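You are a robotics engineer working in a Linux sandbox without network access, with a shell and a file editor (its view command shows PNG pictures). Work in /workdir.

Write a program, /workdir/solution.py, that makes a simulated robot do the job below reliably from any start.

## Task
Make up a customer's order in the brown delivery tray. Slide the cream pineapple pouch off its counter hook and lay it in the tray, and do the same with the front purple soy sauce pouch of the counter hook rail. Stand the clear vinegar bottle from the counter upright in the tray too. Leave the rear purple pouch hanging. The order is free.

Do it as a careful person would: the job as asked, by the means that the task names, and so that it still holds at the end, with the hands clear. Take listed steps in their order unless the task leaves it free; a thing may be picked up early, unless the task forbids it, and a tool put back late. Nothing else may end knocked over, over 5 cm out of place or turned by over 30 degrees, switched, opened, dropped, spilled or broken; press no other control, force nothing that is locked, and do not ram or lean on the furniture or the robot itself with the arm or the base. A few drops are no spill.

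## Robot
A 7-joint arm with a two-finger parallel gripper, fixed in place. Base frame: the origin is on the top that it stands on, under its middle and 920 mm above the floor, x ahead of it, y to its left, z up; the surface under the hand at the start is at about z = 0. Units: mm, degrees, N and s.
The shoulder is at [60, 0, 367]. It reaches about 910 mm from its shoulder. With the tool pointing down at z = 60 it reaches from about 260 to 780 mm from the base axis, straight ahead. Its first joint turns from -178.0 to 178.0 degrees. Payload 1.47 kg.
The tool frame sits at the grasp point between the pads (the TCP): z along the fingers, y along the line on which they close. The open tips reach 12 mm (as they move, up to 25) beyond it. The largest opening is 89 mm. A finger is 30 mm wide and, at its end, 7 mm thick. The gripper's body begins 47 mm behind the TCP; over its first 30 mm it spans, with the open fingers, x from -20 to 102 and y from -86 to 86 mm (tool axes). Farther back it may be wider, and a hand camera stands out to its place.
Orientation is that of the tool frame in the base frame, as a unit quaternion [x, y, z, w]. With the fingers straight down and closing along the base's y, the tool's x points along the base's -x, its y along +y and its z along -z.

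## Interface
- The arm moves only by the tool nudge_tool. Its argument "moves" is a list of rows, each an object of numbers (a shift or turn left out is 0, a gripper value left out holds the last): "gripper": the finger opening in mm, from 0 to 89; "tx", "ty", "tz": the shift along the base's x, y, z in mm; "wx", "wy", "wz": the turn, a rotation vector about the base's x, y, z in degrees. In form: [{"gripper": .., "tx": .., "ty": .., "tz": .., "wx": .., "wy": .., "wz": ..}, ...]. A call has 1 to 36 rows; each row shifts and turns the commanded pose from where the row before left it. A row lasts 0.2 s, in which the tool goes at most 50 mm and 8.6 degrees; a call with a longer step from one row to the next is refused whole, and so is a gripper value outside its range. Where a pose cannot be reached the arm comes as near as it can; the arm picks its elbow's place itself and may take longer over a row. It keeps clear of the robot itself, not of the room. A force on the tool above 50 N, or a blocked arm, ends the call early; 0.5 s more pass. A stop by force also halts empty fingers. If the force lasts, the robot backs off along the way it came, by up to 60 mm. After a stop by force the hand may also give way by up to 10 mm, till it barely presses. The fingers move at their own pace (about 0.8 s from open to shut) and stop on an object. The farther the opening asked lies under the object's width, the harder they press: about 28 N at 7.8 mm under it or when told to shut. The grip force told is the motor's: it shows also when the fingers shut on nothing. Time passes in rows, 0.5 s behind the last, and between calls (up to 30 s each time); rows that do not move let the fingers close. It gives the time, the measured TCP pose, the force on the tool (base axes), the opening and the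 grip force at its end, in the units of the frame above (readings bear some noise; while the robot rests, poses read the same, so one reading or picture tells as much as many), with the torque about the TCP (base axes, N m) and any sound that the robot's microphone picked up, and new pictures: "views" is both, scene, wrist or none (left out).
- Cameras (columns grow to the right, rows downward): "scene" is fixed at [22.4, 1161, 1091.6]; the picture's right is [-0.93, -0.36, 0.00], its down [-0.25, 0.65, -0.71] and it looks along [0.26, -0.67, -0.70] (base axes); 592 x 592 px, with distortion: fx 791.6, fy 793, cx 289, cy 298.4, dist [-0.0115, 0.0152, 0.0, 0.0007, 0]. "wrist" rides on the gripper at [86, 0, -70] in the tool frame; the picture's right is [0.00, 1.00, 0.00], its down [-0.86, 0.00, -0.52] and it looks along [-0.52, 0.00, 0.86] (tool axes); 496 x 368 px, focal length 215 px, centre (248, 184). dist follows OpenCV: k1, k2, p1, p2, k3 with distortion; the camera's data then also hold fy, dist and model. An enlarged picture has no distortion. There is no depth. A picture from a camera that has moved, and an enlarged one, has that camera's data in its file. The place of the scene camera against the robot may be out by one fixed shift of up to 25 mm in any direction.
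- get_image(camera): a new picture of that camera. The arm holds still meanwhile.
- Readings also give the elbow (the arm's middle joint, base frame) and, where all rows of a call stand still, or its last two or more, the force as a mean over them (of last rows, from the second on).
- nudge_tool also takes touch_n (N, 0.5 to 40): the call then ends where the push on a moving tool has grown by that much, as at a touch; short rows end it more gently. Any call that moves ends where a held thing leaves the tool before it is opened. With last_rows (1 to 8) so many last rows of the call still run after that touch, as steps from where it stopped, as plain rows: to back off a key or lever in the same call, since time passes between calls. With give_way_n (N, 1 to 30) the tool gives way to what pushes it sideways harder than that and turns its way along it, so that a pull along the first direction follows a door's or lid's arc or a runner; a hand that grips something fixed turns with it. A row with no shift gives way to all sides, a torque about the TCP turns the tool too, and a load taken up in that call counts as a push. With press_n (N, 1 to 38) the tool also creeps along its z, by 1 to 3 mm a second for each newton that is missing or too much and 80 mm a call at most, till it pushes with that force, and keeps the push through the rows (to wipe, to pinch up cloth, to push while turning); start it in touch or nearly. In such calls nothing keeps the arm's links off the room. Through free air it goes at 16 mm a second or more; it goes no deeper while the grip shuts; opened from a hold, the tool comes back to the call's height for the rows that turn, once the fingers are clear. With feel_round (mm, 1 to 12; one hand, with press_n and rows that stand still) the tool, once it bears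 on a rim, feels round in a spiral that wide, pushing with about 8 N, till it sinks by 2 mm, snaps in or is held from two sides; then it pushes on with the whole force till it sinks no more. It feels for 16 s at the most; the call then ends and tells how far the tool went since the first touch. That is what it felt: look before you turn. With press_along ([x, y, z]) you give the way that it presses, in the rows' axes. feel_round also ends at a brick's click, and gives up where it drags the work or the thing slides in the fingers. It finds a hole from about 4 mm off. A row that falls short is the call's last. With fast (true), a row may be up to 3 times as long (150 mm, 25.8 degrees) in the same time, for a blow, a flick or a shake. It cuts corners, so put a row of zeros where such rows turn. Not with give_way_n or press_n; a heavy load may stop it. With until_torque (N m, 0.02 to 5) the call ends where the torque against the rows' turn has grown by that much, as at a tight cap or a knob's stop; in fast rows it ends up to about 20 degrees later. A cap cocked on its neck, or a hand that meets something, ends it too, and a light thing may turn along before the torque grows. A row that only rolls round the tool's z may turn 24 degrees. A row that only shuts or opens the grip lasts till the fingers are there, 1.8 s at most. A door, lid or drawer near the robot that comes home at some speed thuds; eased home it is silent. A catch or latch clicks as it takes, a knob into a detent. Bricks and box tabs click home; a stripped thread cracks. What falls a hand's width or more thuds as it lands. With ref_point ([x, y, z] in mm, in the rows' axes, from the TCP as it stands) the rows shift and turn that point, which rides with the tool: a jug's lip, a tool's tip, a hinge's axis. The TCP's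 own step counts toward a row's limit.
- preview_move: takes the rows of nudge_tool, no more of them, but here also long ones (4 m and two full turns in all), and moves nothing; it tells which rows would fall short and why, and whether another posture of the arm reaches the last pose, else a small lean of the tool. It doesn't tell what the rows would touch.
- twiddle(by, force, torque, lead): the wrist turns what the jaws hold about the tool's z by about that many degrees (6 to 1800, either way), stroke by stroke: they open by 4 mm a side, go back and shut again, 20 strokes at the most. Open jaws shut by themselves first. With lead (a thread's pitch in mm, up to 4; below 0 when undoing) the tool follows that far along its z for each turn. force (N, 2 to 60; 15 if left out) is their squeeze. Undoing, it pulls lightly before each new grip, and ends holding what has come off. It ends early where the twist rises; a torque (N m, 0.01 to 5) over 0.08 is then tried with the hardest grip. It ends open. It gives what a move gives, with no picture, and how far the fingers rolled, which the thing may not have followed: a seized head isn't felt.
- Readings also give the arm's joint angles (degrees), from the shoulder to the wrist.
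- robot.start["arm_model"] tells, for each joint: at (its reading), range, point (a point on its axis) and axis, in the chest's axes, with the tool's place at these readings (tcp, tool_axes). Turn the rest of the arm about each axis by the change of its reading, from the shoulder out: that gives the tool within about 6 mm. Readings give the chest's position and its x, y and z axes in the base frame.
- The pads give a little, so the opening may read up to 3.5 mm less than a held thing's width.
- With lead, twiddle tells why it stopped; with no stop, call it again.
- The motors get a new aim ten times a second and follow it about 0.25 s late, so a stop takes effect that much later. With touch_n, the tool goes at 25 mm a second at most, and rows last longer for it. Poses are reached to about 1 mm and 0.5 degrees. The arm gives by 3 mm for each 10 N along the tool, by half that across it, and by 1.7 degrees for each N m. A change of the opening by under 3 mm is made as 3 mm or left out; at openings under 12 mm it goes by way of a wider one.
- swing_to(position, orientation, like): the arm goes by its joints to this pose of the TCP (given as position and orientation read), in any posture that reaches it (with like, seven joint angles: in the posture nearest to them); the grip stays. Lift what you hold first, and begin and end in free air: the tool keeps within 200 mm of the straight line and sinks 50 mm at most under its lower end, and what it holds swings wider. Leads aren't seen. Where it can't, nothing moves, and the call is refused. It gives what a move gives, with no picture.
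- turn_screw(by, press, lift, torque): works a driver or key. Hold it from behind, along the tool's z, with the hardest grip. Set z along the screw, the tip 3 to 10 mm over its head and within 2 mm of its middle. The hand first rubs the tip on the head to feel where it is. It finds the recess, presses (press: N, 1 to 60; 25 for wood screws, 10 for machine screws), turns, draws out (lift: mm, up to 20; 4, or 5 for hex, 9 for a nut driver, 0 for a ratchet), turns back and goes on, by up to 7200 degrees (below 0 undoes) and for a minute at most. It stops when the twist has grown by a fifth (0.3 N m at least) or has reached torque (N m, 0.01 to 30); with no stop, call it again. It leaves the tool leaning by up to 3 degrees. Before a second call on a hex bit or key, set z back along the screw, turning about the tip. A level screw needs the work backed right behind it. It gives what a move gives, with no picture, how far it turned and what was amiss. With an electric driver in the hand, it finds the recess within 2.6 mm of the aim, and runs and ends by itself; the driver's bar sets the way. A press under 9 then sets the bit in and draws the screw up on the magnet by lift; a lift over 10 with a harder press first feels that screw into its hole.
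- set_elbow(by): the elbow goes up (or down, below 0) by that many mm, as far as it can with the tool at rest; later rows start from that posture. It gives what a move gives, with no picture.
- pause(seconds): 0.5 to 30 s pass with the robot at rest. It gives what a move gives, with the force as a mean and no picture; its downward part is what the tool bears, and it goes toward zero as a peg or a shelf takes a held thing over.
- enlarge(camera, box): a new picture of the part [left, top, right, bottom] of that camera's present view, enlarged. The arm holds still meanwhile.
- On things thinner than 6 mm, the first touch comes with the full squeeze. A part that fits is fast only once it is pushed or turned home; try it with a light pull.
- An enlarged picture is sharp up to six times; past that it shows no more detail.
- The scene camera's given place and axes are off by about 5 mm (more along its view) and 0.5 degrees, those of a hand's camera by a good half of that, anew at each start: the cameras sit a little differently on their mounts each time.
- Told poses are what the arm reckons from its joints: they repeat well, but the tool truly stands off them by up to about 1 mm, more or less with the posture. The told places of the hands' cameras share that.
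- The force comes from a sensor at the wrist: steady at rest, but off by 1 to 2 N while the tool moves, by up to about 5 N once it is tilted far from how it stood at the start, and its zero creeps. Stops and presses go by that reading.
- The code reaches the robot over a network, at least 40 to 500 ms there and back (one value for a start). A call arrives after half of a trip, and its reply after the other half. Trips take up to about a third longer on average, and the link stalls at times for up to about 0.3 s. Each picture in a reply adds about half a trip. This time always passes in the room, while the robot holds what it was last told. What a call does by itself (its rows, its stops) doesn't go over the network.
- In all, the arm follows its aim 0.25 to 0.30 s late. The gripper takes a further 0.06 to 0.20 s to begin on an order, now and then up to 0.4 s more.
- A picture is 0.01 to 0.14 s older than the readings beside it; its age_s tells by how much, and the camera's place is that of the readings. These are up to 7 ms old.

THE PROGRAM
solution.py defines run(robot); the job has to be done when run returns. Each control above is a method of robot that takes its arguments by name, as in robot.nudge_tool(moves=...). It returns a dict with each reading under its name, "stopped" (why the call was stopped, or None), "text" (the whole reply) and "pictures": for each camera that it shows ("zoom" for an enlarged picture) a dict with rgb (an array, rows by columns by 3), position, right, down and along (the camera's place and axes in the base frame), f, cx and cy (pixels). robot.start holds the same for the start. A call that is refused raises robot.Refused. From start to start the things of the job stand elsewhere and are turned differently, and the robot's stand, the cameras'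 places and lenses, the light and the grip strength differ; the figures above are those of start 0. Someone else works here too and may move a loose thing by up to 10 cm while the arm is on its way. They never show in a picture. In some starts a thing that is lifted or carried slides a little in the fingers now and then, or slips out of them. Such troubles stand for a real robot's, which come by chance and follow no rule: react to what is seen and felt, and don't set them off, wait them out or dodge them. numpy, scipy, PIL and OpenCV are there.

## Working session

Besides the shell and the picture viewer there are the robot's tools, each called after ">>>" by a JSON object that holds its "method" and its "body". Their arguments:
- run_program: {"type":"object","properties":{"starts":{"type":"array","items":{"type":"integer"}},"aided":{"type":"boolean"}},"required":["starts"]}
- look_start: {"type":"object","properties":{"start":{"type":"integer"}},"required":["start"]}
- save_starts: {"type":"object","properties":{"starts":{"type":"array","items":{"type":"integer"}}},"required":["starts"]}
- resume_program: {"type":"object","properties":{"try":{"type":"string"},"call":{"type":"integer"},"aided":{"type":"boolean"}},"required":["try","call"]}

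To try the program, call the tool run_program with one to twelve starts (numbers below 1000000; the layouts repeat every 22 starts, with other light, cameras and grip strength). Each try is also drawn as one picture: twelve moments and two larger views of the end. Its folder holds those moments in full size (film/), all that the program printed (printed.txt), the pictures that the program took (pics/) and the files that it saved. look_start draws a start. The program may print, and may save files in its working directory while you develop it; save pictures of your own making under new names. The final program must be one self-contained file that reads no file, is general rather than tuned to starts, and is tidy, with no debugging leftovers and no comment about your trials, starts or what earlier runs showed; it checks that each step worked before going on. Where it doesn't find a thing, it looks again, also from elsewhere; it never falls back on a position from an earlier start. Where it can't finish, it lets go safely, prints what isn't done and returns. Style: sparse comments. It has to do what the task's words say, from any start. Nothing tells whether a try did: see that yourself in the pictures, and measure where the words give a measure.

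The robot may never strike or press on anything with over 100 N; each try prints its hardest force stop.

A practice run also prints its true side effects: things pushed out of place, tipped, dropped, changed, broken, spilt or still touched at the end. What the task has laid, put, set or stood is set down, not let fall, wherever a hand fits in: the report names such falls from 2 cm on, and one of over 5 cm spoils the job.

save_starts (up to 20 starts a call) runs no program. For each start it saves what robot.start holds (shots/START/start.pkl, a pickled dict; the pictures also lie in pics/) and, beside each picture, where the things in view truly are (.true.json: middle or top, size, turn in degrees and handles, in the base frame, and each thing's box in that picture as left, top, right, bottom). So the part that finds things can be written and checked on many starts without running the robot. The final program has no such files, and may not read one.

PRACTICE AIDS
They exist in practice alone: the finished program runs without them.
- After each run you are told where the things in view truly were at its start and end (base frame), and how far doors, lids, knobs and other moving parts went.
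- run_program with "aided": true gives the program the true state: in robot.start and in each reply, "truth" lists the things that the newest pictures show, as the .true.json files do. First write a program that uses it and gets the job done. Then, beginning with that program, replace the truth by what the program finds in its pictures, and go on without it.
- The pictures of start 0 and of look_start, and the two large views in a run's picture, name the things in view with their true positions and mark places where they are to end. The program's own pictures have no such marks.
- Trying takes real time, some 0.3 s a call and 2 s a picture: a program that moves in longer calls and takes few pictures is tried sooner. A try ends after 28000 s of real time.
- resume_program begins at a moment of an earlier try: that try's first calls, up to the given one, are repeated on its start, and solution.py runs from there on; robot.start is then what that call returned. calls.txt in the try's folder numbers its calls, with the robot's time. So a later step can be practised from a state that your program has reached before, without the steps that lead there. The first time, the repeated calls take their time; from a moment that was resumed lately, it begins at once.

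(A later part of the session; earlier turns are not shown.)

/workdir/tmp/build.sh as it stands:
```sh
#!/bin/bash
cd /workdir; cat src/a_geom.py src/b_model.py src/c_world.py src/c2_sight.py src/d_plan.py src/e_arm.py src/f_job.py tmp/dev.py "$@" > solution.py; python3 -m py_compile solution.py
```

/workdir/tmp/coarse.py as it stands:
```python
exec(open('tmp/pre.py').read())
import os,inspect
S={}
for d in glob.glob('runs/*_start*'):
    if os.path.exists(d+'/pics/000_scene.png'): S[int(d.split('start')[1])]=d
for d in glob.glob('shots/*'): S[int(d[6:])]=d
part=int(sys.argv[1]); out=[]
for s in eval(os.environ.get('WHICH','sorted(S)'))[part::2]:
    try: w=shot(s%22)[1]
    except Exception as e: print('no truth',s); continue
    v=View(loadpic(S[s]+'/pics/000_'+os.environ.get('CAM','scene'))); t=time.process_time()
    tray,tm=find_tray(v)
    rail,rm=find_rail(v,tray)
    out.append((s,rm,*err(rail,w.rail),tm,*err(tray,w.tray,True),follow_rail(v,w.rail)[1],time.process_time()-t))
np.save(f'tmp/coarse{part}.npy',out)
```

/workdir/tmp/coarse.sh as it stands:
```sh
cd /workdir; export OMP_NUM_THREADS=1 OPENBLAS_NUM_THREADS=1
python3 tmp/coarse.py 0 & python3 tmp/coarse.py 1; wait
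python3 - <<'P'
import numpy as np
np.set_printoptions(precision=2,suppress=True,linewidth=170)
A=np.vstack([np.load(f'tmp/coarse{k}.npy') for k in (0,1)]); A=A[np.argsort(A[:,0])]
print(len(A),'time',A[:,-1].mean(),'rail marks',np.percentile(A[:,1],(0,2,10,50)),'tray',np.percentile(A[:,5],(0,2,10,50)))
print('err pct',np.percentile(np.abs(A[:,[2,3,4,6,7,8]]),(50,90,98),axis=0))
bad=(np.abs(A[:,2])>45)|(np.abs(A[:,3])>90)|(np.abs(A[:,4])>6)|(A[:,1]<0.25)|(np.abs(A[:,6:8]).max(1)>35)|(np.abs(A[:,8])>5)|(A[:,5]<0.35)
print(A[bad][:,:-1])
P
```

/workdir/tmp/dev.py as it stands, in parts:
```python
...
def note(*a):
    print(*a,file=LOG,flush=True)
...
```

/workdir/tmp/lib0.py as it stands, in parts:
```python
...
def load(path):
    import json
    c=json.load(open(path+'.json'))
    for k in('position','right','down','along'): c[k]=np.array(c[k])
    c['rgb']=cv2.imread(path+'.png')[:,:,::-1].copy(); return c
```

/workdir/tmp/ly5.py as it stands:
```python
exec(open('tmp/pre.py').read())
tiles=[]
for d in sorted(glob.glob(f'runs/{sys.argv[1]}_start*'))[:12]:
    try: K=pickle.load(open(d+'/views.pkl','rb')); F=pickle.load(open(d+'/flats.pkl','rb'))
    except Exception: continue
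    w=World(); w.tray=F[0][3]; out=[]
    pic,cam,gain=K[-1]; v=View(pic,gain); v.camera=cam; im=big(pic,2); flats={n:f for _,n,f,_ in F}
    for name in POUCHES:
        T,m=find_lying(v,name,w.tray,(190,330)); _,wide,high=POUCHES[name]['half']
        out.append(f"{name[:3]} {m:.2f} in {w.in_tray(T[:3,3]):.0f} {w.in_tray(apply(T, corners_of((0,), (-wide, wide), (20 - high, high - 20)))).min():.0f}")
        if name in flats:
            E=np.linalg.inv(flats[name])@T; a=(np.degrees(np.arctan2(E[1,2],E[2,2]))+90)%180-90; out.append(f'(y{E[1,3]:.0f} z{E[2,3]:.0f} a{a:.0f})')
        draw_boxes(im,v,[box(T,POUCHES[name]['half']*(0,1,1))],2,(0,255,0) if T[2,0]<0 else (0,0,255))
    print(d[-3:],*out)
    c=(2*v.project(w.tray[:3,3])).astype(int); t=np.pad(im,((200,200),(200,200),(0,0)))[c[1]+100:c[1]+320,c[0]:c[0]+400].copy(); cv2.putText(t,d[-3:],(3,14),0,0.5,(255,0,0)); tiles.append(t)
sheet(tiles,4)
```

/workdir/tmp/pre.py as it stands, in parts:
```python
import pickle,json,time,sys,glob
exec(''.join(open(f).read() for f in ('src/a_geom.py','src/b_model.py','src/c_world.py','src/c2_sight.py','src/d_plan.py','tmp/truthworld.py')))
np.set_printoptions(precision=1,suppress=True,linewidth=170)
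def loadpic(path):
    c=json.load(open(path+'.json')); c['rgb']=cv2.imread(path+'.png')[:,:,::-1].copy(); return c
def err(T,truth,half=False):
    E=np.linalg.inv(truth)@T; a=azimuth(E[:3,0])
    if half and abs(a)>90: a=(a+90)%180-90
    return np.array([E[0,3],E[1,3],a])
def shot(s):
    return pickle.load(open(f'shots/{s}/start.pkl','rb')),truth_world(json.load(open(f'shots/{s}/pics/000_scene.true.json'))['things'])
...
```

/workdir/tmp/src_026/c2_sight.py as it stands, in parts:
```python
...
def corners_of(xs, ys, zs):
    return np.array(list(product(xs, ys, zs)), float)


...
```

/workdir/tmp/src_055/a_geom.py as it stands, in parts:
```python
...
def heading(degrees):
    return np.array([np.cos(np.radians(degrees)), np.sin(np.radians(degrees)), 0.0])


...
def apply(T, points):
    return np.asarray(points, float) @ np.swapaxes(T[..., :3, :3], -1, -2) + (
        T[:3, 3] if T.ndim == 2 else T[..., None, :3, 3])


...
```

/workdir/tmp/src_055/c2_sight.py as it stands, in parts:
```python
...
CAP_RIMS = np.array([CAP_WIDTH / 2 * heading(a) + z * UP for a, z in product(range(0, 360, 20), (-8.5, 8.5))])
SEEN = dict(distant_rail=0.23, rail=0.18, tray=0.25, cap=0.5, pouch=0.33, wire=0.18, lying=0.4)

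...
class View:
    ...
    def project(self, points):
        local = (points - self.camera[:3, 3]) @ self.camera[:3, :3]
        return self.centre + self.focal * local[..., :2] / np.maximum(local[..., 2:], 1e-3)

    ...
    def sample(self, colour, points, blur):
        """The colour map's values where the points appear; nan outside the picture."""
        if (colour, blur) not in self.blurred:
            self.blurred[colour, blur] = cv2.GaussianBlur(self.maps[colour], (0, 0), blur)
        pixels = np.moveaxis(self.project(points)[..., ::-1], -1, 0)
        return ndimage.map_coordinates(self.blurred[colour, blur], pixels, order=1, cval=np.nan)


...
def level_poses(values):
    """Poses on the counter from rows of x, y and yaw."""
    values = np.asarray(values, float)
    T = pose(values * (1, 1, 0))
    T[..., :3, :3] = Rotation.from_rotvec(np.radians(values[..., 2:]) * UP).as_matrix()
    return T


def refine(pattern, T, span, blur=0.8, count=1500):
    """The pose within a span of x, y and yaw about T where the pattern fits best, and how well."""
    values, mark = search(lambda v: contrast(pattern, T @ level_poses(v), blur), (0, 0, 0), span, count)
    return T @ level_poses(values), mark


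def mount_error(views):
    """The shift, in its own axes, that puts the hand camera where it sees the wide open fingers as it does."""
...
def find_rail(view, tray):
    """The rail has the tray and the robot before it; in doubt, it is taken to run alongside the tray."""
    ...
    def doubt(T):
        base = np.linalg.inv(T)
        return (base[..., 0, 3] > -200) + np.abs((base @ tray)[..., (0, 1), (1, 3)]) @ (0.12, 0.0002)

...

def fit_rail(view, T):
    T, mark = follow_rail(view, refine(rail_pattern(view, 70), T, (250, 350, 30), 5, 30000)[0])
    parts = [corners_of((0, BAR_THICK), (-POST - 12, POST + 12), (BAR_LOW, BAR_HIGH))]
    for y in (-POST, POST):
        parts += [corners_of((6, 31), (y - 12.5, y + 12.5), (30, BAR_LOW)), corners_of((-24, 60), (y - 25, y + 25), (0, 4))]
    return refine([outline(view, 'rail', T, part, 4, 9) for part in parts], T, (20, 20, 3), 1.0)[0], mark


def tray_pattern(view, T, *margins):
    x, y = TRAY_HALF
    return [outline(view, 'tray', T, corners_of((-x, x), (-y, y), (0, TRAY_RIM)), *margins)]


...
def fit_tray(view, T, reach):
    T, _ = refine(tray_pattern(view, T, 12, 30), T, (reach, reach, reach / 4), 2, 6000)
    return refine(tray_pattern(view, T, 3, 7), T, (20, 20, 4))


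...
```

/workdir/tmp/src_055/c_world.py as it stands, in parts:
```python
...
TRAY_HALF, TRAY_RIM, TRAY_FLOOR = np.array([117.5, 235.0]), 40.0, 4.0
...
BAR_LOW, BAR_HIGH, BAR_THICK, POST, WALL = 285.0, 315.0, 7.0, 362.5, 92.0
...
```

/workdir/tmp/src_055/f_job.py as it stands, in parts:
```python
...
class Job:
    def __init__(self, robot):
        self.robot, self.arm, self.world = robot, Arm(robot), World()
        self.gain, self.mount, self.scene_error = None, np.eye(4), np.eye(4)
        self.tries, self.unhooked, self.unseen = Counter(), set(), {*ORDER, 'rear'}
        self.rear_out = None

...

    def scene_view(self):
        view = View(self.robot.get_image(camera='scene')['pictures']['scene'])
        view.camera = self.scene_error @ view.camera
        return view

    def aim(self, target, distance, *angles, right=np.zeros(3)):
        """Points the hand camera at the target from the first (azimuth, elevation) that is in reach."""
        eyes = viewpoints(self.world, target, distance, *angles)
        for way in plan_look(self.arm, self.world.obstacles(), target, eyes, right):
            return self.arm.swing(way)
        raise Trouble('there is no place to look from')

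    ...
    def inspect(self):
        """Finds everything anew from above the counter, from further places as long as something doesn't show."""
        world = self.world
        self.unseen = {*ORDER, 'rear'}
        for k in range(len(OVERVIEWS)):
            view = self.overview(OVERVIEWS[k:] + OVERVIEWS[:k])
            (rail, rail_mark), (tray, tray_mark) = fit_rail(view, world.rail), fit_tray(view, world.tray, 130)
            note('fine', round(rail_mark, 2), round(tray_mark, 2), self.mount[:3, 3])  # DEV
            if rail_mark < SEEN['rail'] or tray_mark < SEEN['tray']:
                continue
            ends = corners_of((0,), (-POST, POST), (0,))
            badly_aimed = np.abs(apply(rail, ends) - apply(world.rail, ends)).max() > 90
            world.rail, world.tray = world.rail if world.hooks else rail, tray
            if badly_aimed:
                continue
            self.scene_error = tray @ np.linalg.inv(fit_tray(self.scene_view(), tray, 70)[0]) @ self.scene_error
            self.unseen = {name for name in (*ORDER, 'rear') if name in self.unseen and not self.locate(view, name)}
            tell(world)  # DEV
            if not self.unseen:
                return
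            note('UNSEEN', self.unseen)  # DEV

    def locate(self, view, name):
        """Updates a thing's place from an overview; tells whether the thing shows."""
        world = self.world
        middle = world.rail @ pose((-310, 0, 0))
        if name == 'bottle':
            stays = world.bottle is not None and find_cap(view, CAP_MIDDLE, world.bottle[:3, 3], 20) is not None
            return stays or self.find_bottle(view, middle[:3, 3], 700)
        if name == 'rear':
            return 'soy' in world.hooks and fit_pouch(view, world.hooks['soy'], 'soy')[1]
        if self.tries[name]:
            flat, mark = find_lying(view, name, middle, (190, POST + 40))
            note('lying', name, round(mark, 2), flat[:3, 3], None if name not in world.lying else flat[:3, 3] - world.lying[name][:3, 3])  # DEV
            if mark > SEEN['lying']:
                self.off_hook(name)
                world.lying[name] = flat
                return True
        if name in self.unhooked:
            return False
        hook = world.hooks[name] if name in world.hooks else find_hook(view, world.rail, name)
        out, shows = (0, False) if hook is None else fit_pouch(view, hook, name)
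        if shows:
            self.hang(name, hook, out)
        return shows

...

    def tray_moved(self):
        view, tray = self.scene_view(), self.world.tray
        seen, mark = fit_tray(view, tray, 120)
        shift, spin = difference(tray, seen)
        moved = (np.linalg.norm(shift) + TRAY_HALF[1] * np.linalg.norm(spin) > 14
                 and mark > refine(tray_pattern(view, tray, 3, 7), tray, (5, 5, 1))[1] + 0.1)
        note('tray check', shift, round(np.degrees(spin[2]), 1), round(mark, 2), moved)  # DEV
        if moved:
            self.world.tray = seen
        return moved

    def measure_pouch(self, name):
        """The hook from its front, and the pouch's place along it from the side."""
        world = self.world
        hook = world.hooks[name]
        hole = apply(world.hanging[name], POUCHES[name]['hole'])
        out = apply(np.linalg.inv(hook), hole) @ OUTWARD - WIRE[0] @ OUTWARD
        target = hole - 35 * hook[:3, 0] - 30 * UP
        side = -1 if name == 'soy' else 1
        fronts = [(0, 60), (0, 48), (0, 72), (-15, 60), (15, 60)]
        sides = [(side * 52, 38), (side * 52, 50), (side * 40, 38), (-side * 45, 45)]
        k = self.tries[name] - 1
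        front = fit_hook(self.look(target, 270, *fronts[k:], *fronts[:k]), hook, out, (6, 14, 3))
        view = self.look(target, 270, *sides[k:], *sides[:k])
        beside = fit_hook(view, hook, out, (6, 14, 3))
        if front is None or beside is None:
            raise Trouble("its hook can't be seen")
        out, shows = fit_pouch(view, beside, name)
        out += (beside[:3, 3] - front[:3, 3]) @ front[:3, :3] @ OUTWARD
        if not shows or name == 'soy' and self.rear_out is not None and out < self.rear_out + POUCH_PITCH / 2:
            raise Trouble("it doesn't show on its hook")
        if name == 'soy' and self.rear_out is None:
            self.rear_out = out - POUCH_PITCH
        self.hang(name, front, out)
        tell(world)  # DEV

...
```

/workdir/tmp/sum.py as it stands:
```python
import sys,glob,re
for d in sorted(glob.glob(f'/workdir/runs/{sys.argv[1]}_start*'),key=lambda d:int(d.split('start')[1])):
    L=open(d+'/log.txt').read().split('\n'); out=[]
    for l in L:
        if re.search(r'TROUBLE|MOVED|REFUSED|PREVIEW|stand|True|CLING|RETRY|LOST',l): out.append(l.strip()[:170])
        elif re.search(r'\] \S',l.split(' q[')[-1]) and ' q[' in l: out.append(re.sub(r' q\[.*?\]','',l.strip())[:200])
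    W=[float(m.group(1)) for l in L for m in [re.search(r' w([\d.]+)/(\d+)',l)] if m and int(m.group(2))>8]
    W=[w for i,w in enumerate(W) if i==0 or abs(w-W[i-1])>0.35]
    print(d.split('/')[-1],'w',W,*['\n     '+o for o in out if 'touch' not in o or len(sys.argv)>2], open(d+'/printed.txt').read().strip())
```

```bash
cd /workdir && python3 - <<'E'
import re
p='src/c2_sight.py'; s=open(p).read()
s=s.replace("@ (0.12, 0.0002)","@ (0.8, 0.0002)")
old=s[s.index("def fit_rail(view, T):"):s.index("    parts = [corners_of((0, BAR_THICK)")]
s=s.replace(old,"def fit_rail(view, T):\n")
s=s.replace("for part in parts], T, (20, 20, 3), 1.0)[0], mark","for part in parts], T, (20, 20, 3), 1.0)[0]")
s=s.replace('''    return refine(tray_pattern(view, T, 3, 7), T, (20, 20, 4))
''','''    return refine(tray_pattern(view, T, 3, 7), T, (35, 35, 5), count=5000)


def follow_tray(before, view, T):
    """Where the tray's edges have gone since an earlier view of the same camera; None if they have stayed."""
    grid = corners_of(*(np.arange(-half - 45, half + 45, 4) for half in TRAY_HALF), (TRAY_RIM / 2,))

    def edges(margin):
        parts = []
        for step in (margin * heading(a) for a in range(0, 360, 90)):
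            inner, outer = (before.sample('tray', apply(T, grid + by), 0.8) for by in (-step, step))
            edge = np.random.default_rng(0).permutation(grid[inner - outer > 0.6])[:50]
            parts += [(view, 'tray', edge - step, edge + step)] if len(edge) else []
        return parts

    coarse, fine = edges(20), edges(5)
    if not coarse or not fine:
        return None
    found, mark = refine(fine, refine(coarse, T, (120, 120, 25), 2, 5000)[0], (20, 20, 4))
    return found if mark > refine(fine, T, (7, 7, 1), count=200)[1] + 0.15 else None
''')
open(p,'w').write(s)

p='src/f_job.py'; s=open(p).read()
s=s.replace("self.gain, self.mount, self.scene_error = None, np.eye(4), np.eye(4)","self.gain, self.mount, self.scene = None, np.eye(4), None")
old=s[s.index("    def scene_view(self):"):s.index("    def aim(self")]
s=s.replace(old,'''    def scene_view(self):
        return View(self.robot.get_image(camera='scene')['pictures']['scene'], self.scene and self.scene.gain)

''')
old=s[s.index("            (rail, rail_mark), (tray, tray_mark) = fit_rail"):s.index("            self.unseen = {name for name in")]
s=s.replace(old,'''            tray, mark = fit_tray(view, world.tray, 130)
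            note('fine tray', round(mark, 2), self.mount[:3, 3])  # DEV
            if mark < SEEN['tray']:
                continue
            world.tray, self.scene = tray, self.scene_view()
            if not world.hooks and not self.survey_rail(view):
                continue
''')
s=s.replace('''    def locate(self, view, name):''','''    def survey_rail(self, view):
        """Updates the rail's place from an overview; tells whether that was well aimed at it."""
        rail, mark = find_rail(view, self.world.tray)
        note('fine rail', round(mark, 2))  # DEV
        if mark < SEEN['rail']:
            return False
        ends = corners_of((0,), (-POST, POST), (0,))
        aimed_at, self.world.rail = self.world.rail, fit_rail(view, rail)
        return np.abs(apply(rail, ends) - apply(aimed_at, ends)).max() < 90

    def locate(self, view, name):''')
old=s[s.index("    def tray_moved(self):"):s.index("    def measure_pouch(self")]
s=s.replace(old,'''    def tray_moved(self):
        view = self.scene_view()
        tray = follow_tray(self.scene, view, self.world.tray)
        note('tray check', tray is not None)  # DEV
        if tray is not None:
            self.world.tray, self.scene = tray, view
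        return tray is not None

''')
open(p,'w').write(s)
E
sed -n '/def inspect/,/def locate/p' src/f_job.py
cat > tmp/fine.py <<'E'
exec(open('tmp/pre.py').read())
import os
S={}
for d in sorted(glob.glob('runs/*_start*')):
    if os.path.exists(d+'/views.pkl'): S[int(d.split('start')[1])]=d
part=int(sys.argv[1]); out=[]
for s in sorted(S)[part::2]:
    w=shot(s%22)[1]
    try: K=pickle.load(open(S[s]+'/views.pkl','rb'))
    except Exception: continue
    pic,cam,gain=K[0]; v=View(pic,gain)
    v.camera=cam@mount_error([v,View(loadpic(S[s]+'/pics/000_wrist'))]); t=time.process_time()
    tray,tm=fit_tray(v,w.tray@level_poses(np.random.default_rng(s).uniform(-1,1,3)*(60,60,5)),130)
    rail,rm=find_rail(v,tray); rail=fit_rail(v,rail)
    out.append((s,rm,*err(rail,w.rail),tm,*err(tray,w.tray,True),time.process_time()-t))
np.save(f'tmp/fine{part}.npy',out)
E
export OMP_NUM_THREADS=1 OPENBLAS_NUM_THREADS=1; python3 tmp/fine.py 0 & python3 tmp/fine.py 1; wait
python3 - <<'P'
import numpy as np
np.set_printoptions(precision=2,suppress=True,linewidth=170)
A=np.vstack([np.load(f'tmp/fine{k}.npy') for k in (0,1)]); A=A[np.argsort(A[:,0])]
print(len(A),'time',A[:,-1].mean(),'rail marks',np.percentile(A[:,1],(0,2,10,50)),'tray',np.percentile(A[:,5],(0,2,10,50)))
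print('err pct',np.percentile(np.abs(A[:,[2,3,4,6,7,8]]),(50,90,98),axis=0))
bad=(np.abs(A[:,2])>14)|(np.abs(A[:,3])>14)|(np.abs(A[:,4])>1.5)|(A[:,1]<0.25)|(np.abs(A[:,6:8]).max(1)>8)|(np.abs(A[:,8])>1.5)|(A[:,5]<0.45)|(A[:,0]==318)
print(A[bad][:,:-1])
P
```

```text
    def inspect(self):
        """Finds everything anew from above the counter, from further places as long as something doesn't show."""
        world = self.world
        self.unseen = {*ORDER, 'rear'}
        for k in range(len(OVERVIEWS)):
            view = self.overview(OVERVIEWS[k:] + OVERVIEWS[:k])
            tray, mark = fit_tray(view, world.tray, 130)
            note('fine tray', round(mark, 2), self.mount[:3, 3])  # DEV
            if mark < SEEN['tray']:
                continue
            world.tray, self.scene = tray, self.scene_view()
            if not world.hooks and not self.survey_rail(view):
                continue
            self.unseen = {name for name in (*ORDER, 'rear') if name in self.unseen and not self.locate(view, name)}
            tell(world)  # DEV
            if not self.unseen:
                return
            note('UNSEEN', self.unseen)  # DEV

    def survey_rail(self, view):
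        """Updates the rail's place from an overview; tells whether that was well aimed at it."""
        rail, mark = find_rail(view, self.world.tray)
        note('fine rail', round(mark, 2))  # DEV
        if mark < SEEN['rail']:
            return False
        ends = corners_of((0,), (-POST, POST), (0,))
        aimed_at, self.world.rail = self.world.rail, fit_rail(view, rail)
        return np.abs(apply(rail, ends) - apply(aimed_at, ends)).max() < 90

    def locate(self, view, name):Traceback (most recent call last):
  File "/workdir/tmp/fine.py", line 12, in <module>
    v.camera=cam@mount_error([v,View(loadpic(S[s]+'/pics/000_wrist'))]); t=time.process_time()
                                     ~~~~~~~^^^^^^^^^^^^^^^^^^^^^^^^
  File "<string>", line 5, in loadpic
FileNotFoundError: [Errno 2] No such file or directory: 'runs/052_start229/pics/000_wrist.json'
Traceback (most recent call last):
  File "/workdir/tmp/fine.py", line 12, in <module>
    v.camera=cam@mount_error([v,View(loadpic(S[s]+'/pics/000_wrist'))]); t=time.process_time()
                                     ~~~~~~~^^^^^^^^^^^^^^^^^^^^^^^^
  File "<string>", line 5, in loadpic
FileNotFoundError: [Errno 2] No such file or directory: 'runs/051_start248/pics/000_wrist.json'
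Traceback (most recent call last):
  File "<stdin>", line 3, in <module>
FileNotFoundError: [Errno 2] No such file or directory: 'tmp/fine0.npy'
```

```bash
cd /workdir && sed -i "s#if os.path.exists(d+'/views.pkl'):#if os.path.exists(d+'/views.pkl') and os.path.exists(d+'/pics/000_wrist.json') and 'coarse' in open(d+'/log.txt').read():#" tmp/fine.py && cat > tmp/fine.sh <<'E'
cd /workdir; export OMP_NUM_THREADS=1 OPENBLAS_NUM_THREADS=1; python3 tmp/fine.py 0 & python3 tmp/fine.py 1; wait
python3 - <<'P'
import numpy as np
np.set_printoptions(precision=2,suppress=True,linewidth=170)
A=np.vstack([np.load(f'tmp/fine{k}.npy') for k in (0,1)]); A=A[np.argsort(A[:,0])]
print(len(A),'time',A[:,-1].mean(),'rail marks',np.percentile(A[:,1],(0,2,10,50)),'tray',np.percentile(A[:,5],(0,2,10,50)))
print('err pct',np.percentile(np.abs(A[:,[2,3,4,6,7,8]]),(50,90,98),axis=0))
bad=(np.abs(A[:,2])>14)|(np.abs(A[:,3])>14)|(np.abs(A[:,4])>1.5)|(A[:,1]<0.25)|(np.abs(A[:,6:8]).max(1)>8)|(np.abs(A[:,8])>1.5)|(A[:,5]<0.45)|(A[:,0]==318)
print(A[bad][:,:-1])
P
E
bash tmp/fine.sh
```

```text
96 time 4.051256095604167 rail marks [0.18 0.24 0.3  0.35] tray [0.45 0.52 0.56 0.72]
err pct [[3.18 2.13 0.22 1.49 1.68 0.21]
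 [5.63 5.35 0.49 3.43 3.78 0.52]
 [8.2  6.9  0.75 4.58 6.81 0.76]]
[[ 41.     0.35  -4.81   0.75  -0.06   0.45  -1.16  -6.78  -0.4 ]
 [ 52.     0.22   2.47   3.31  -0.15   0.71   6.59  -0.8   -0.36]
 [101.     0.25  -5.57   6.9   -0.05   0.59   0.02  -1.41  -0.03]
 [102.     0.37  -8.21   1.79   1.21   0.56  -2.35  -8.03   0.44]
 [318.     0.18  -2.08   3.16   0.38   0.65  -1.22   1.77  -0.15]]
```

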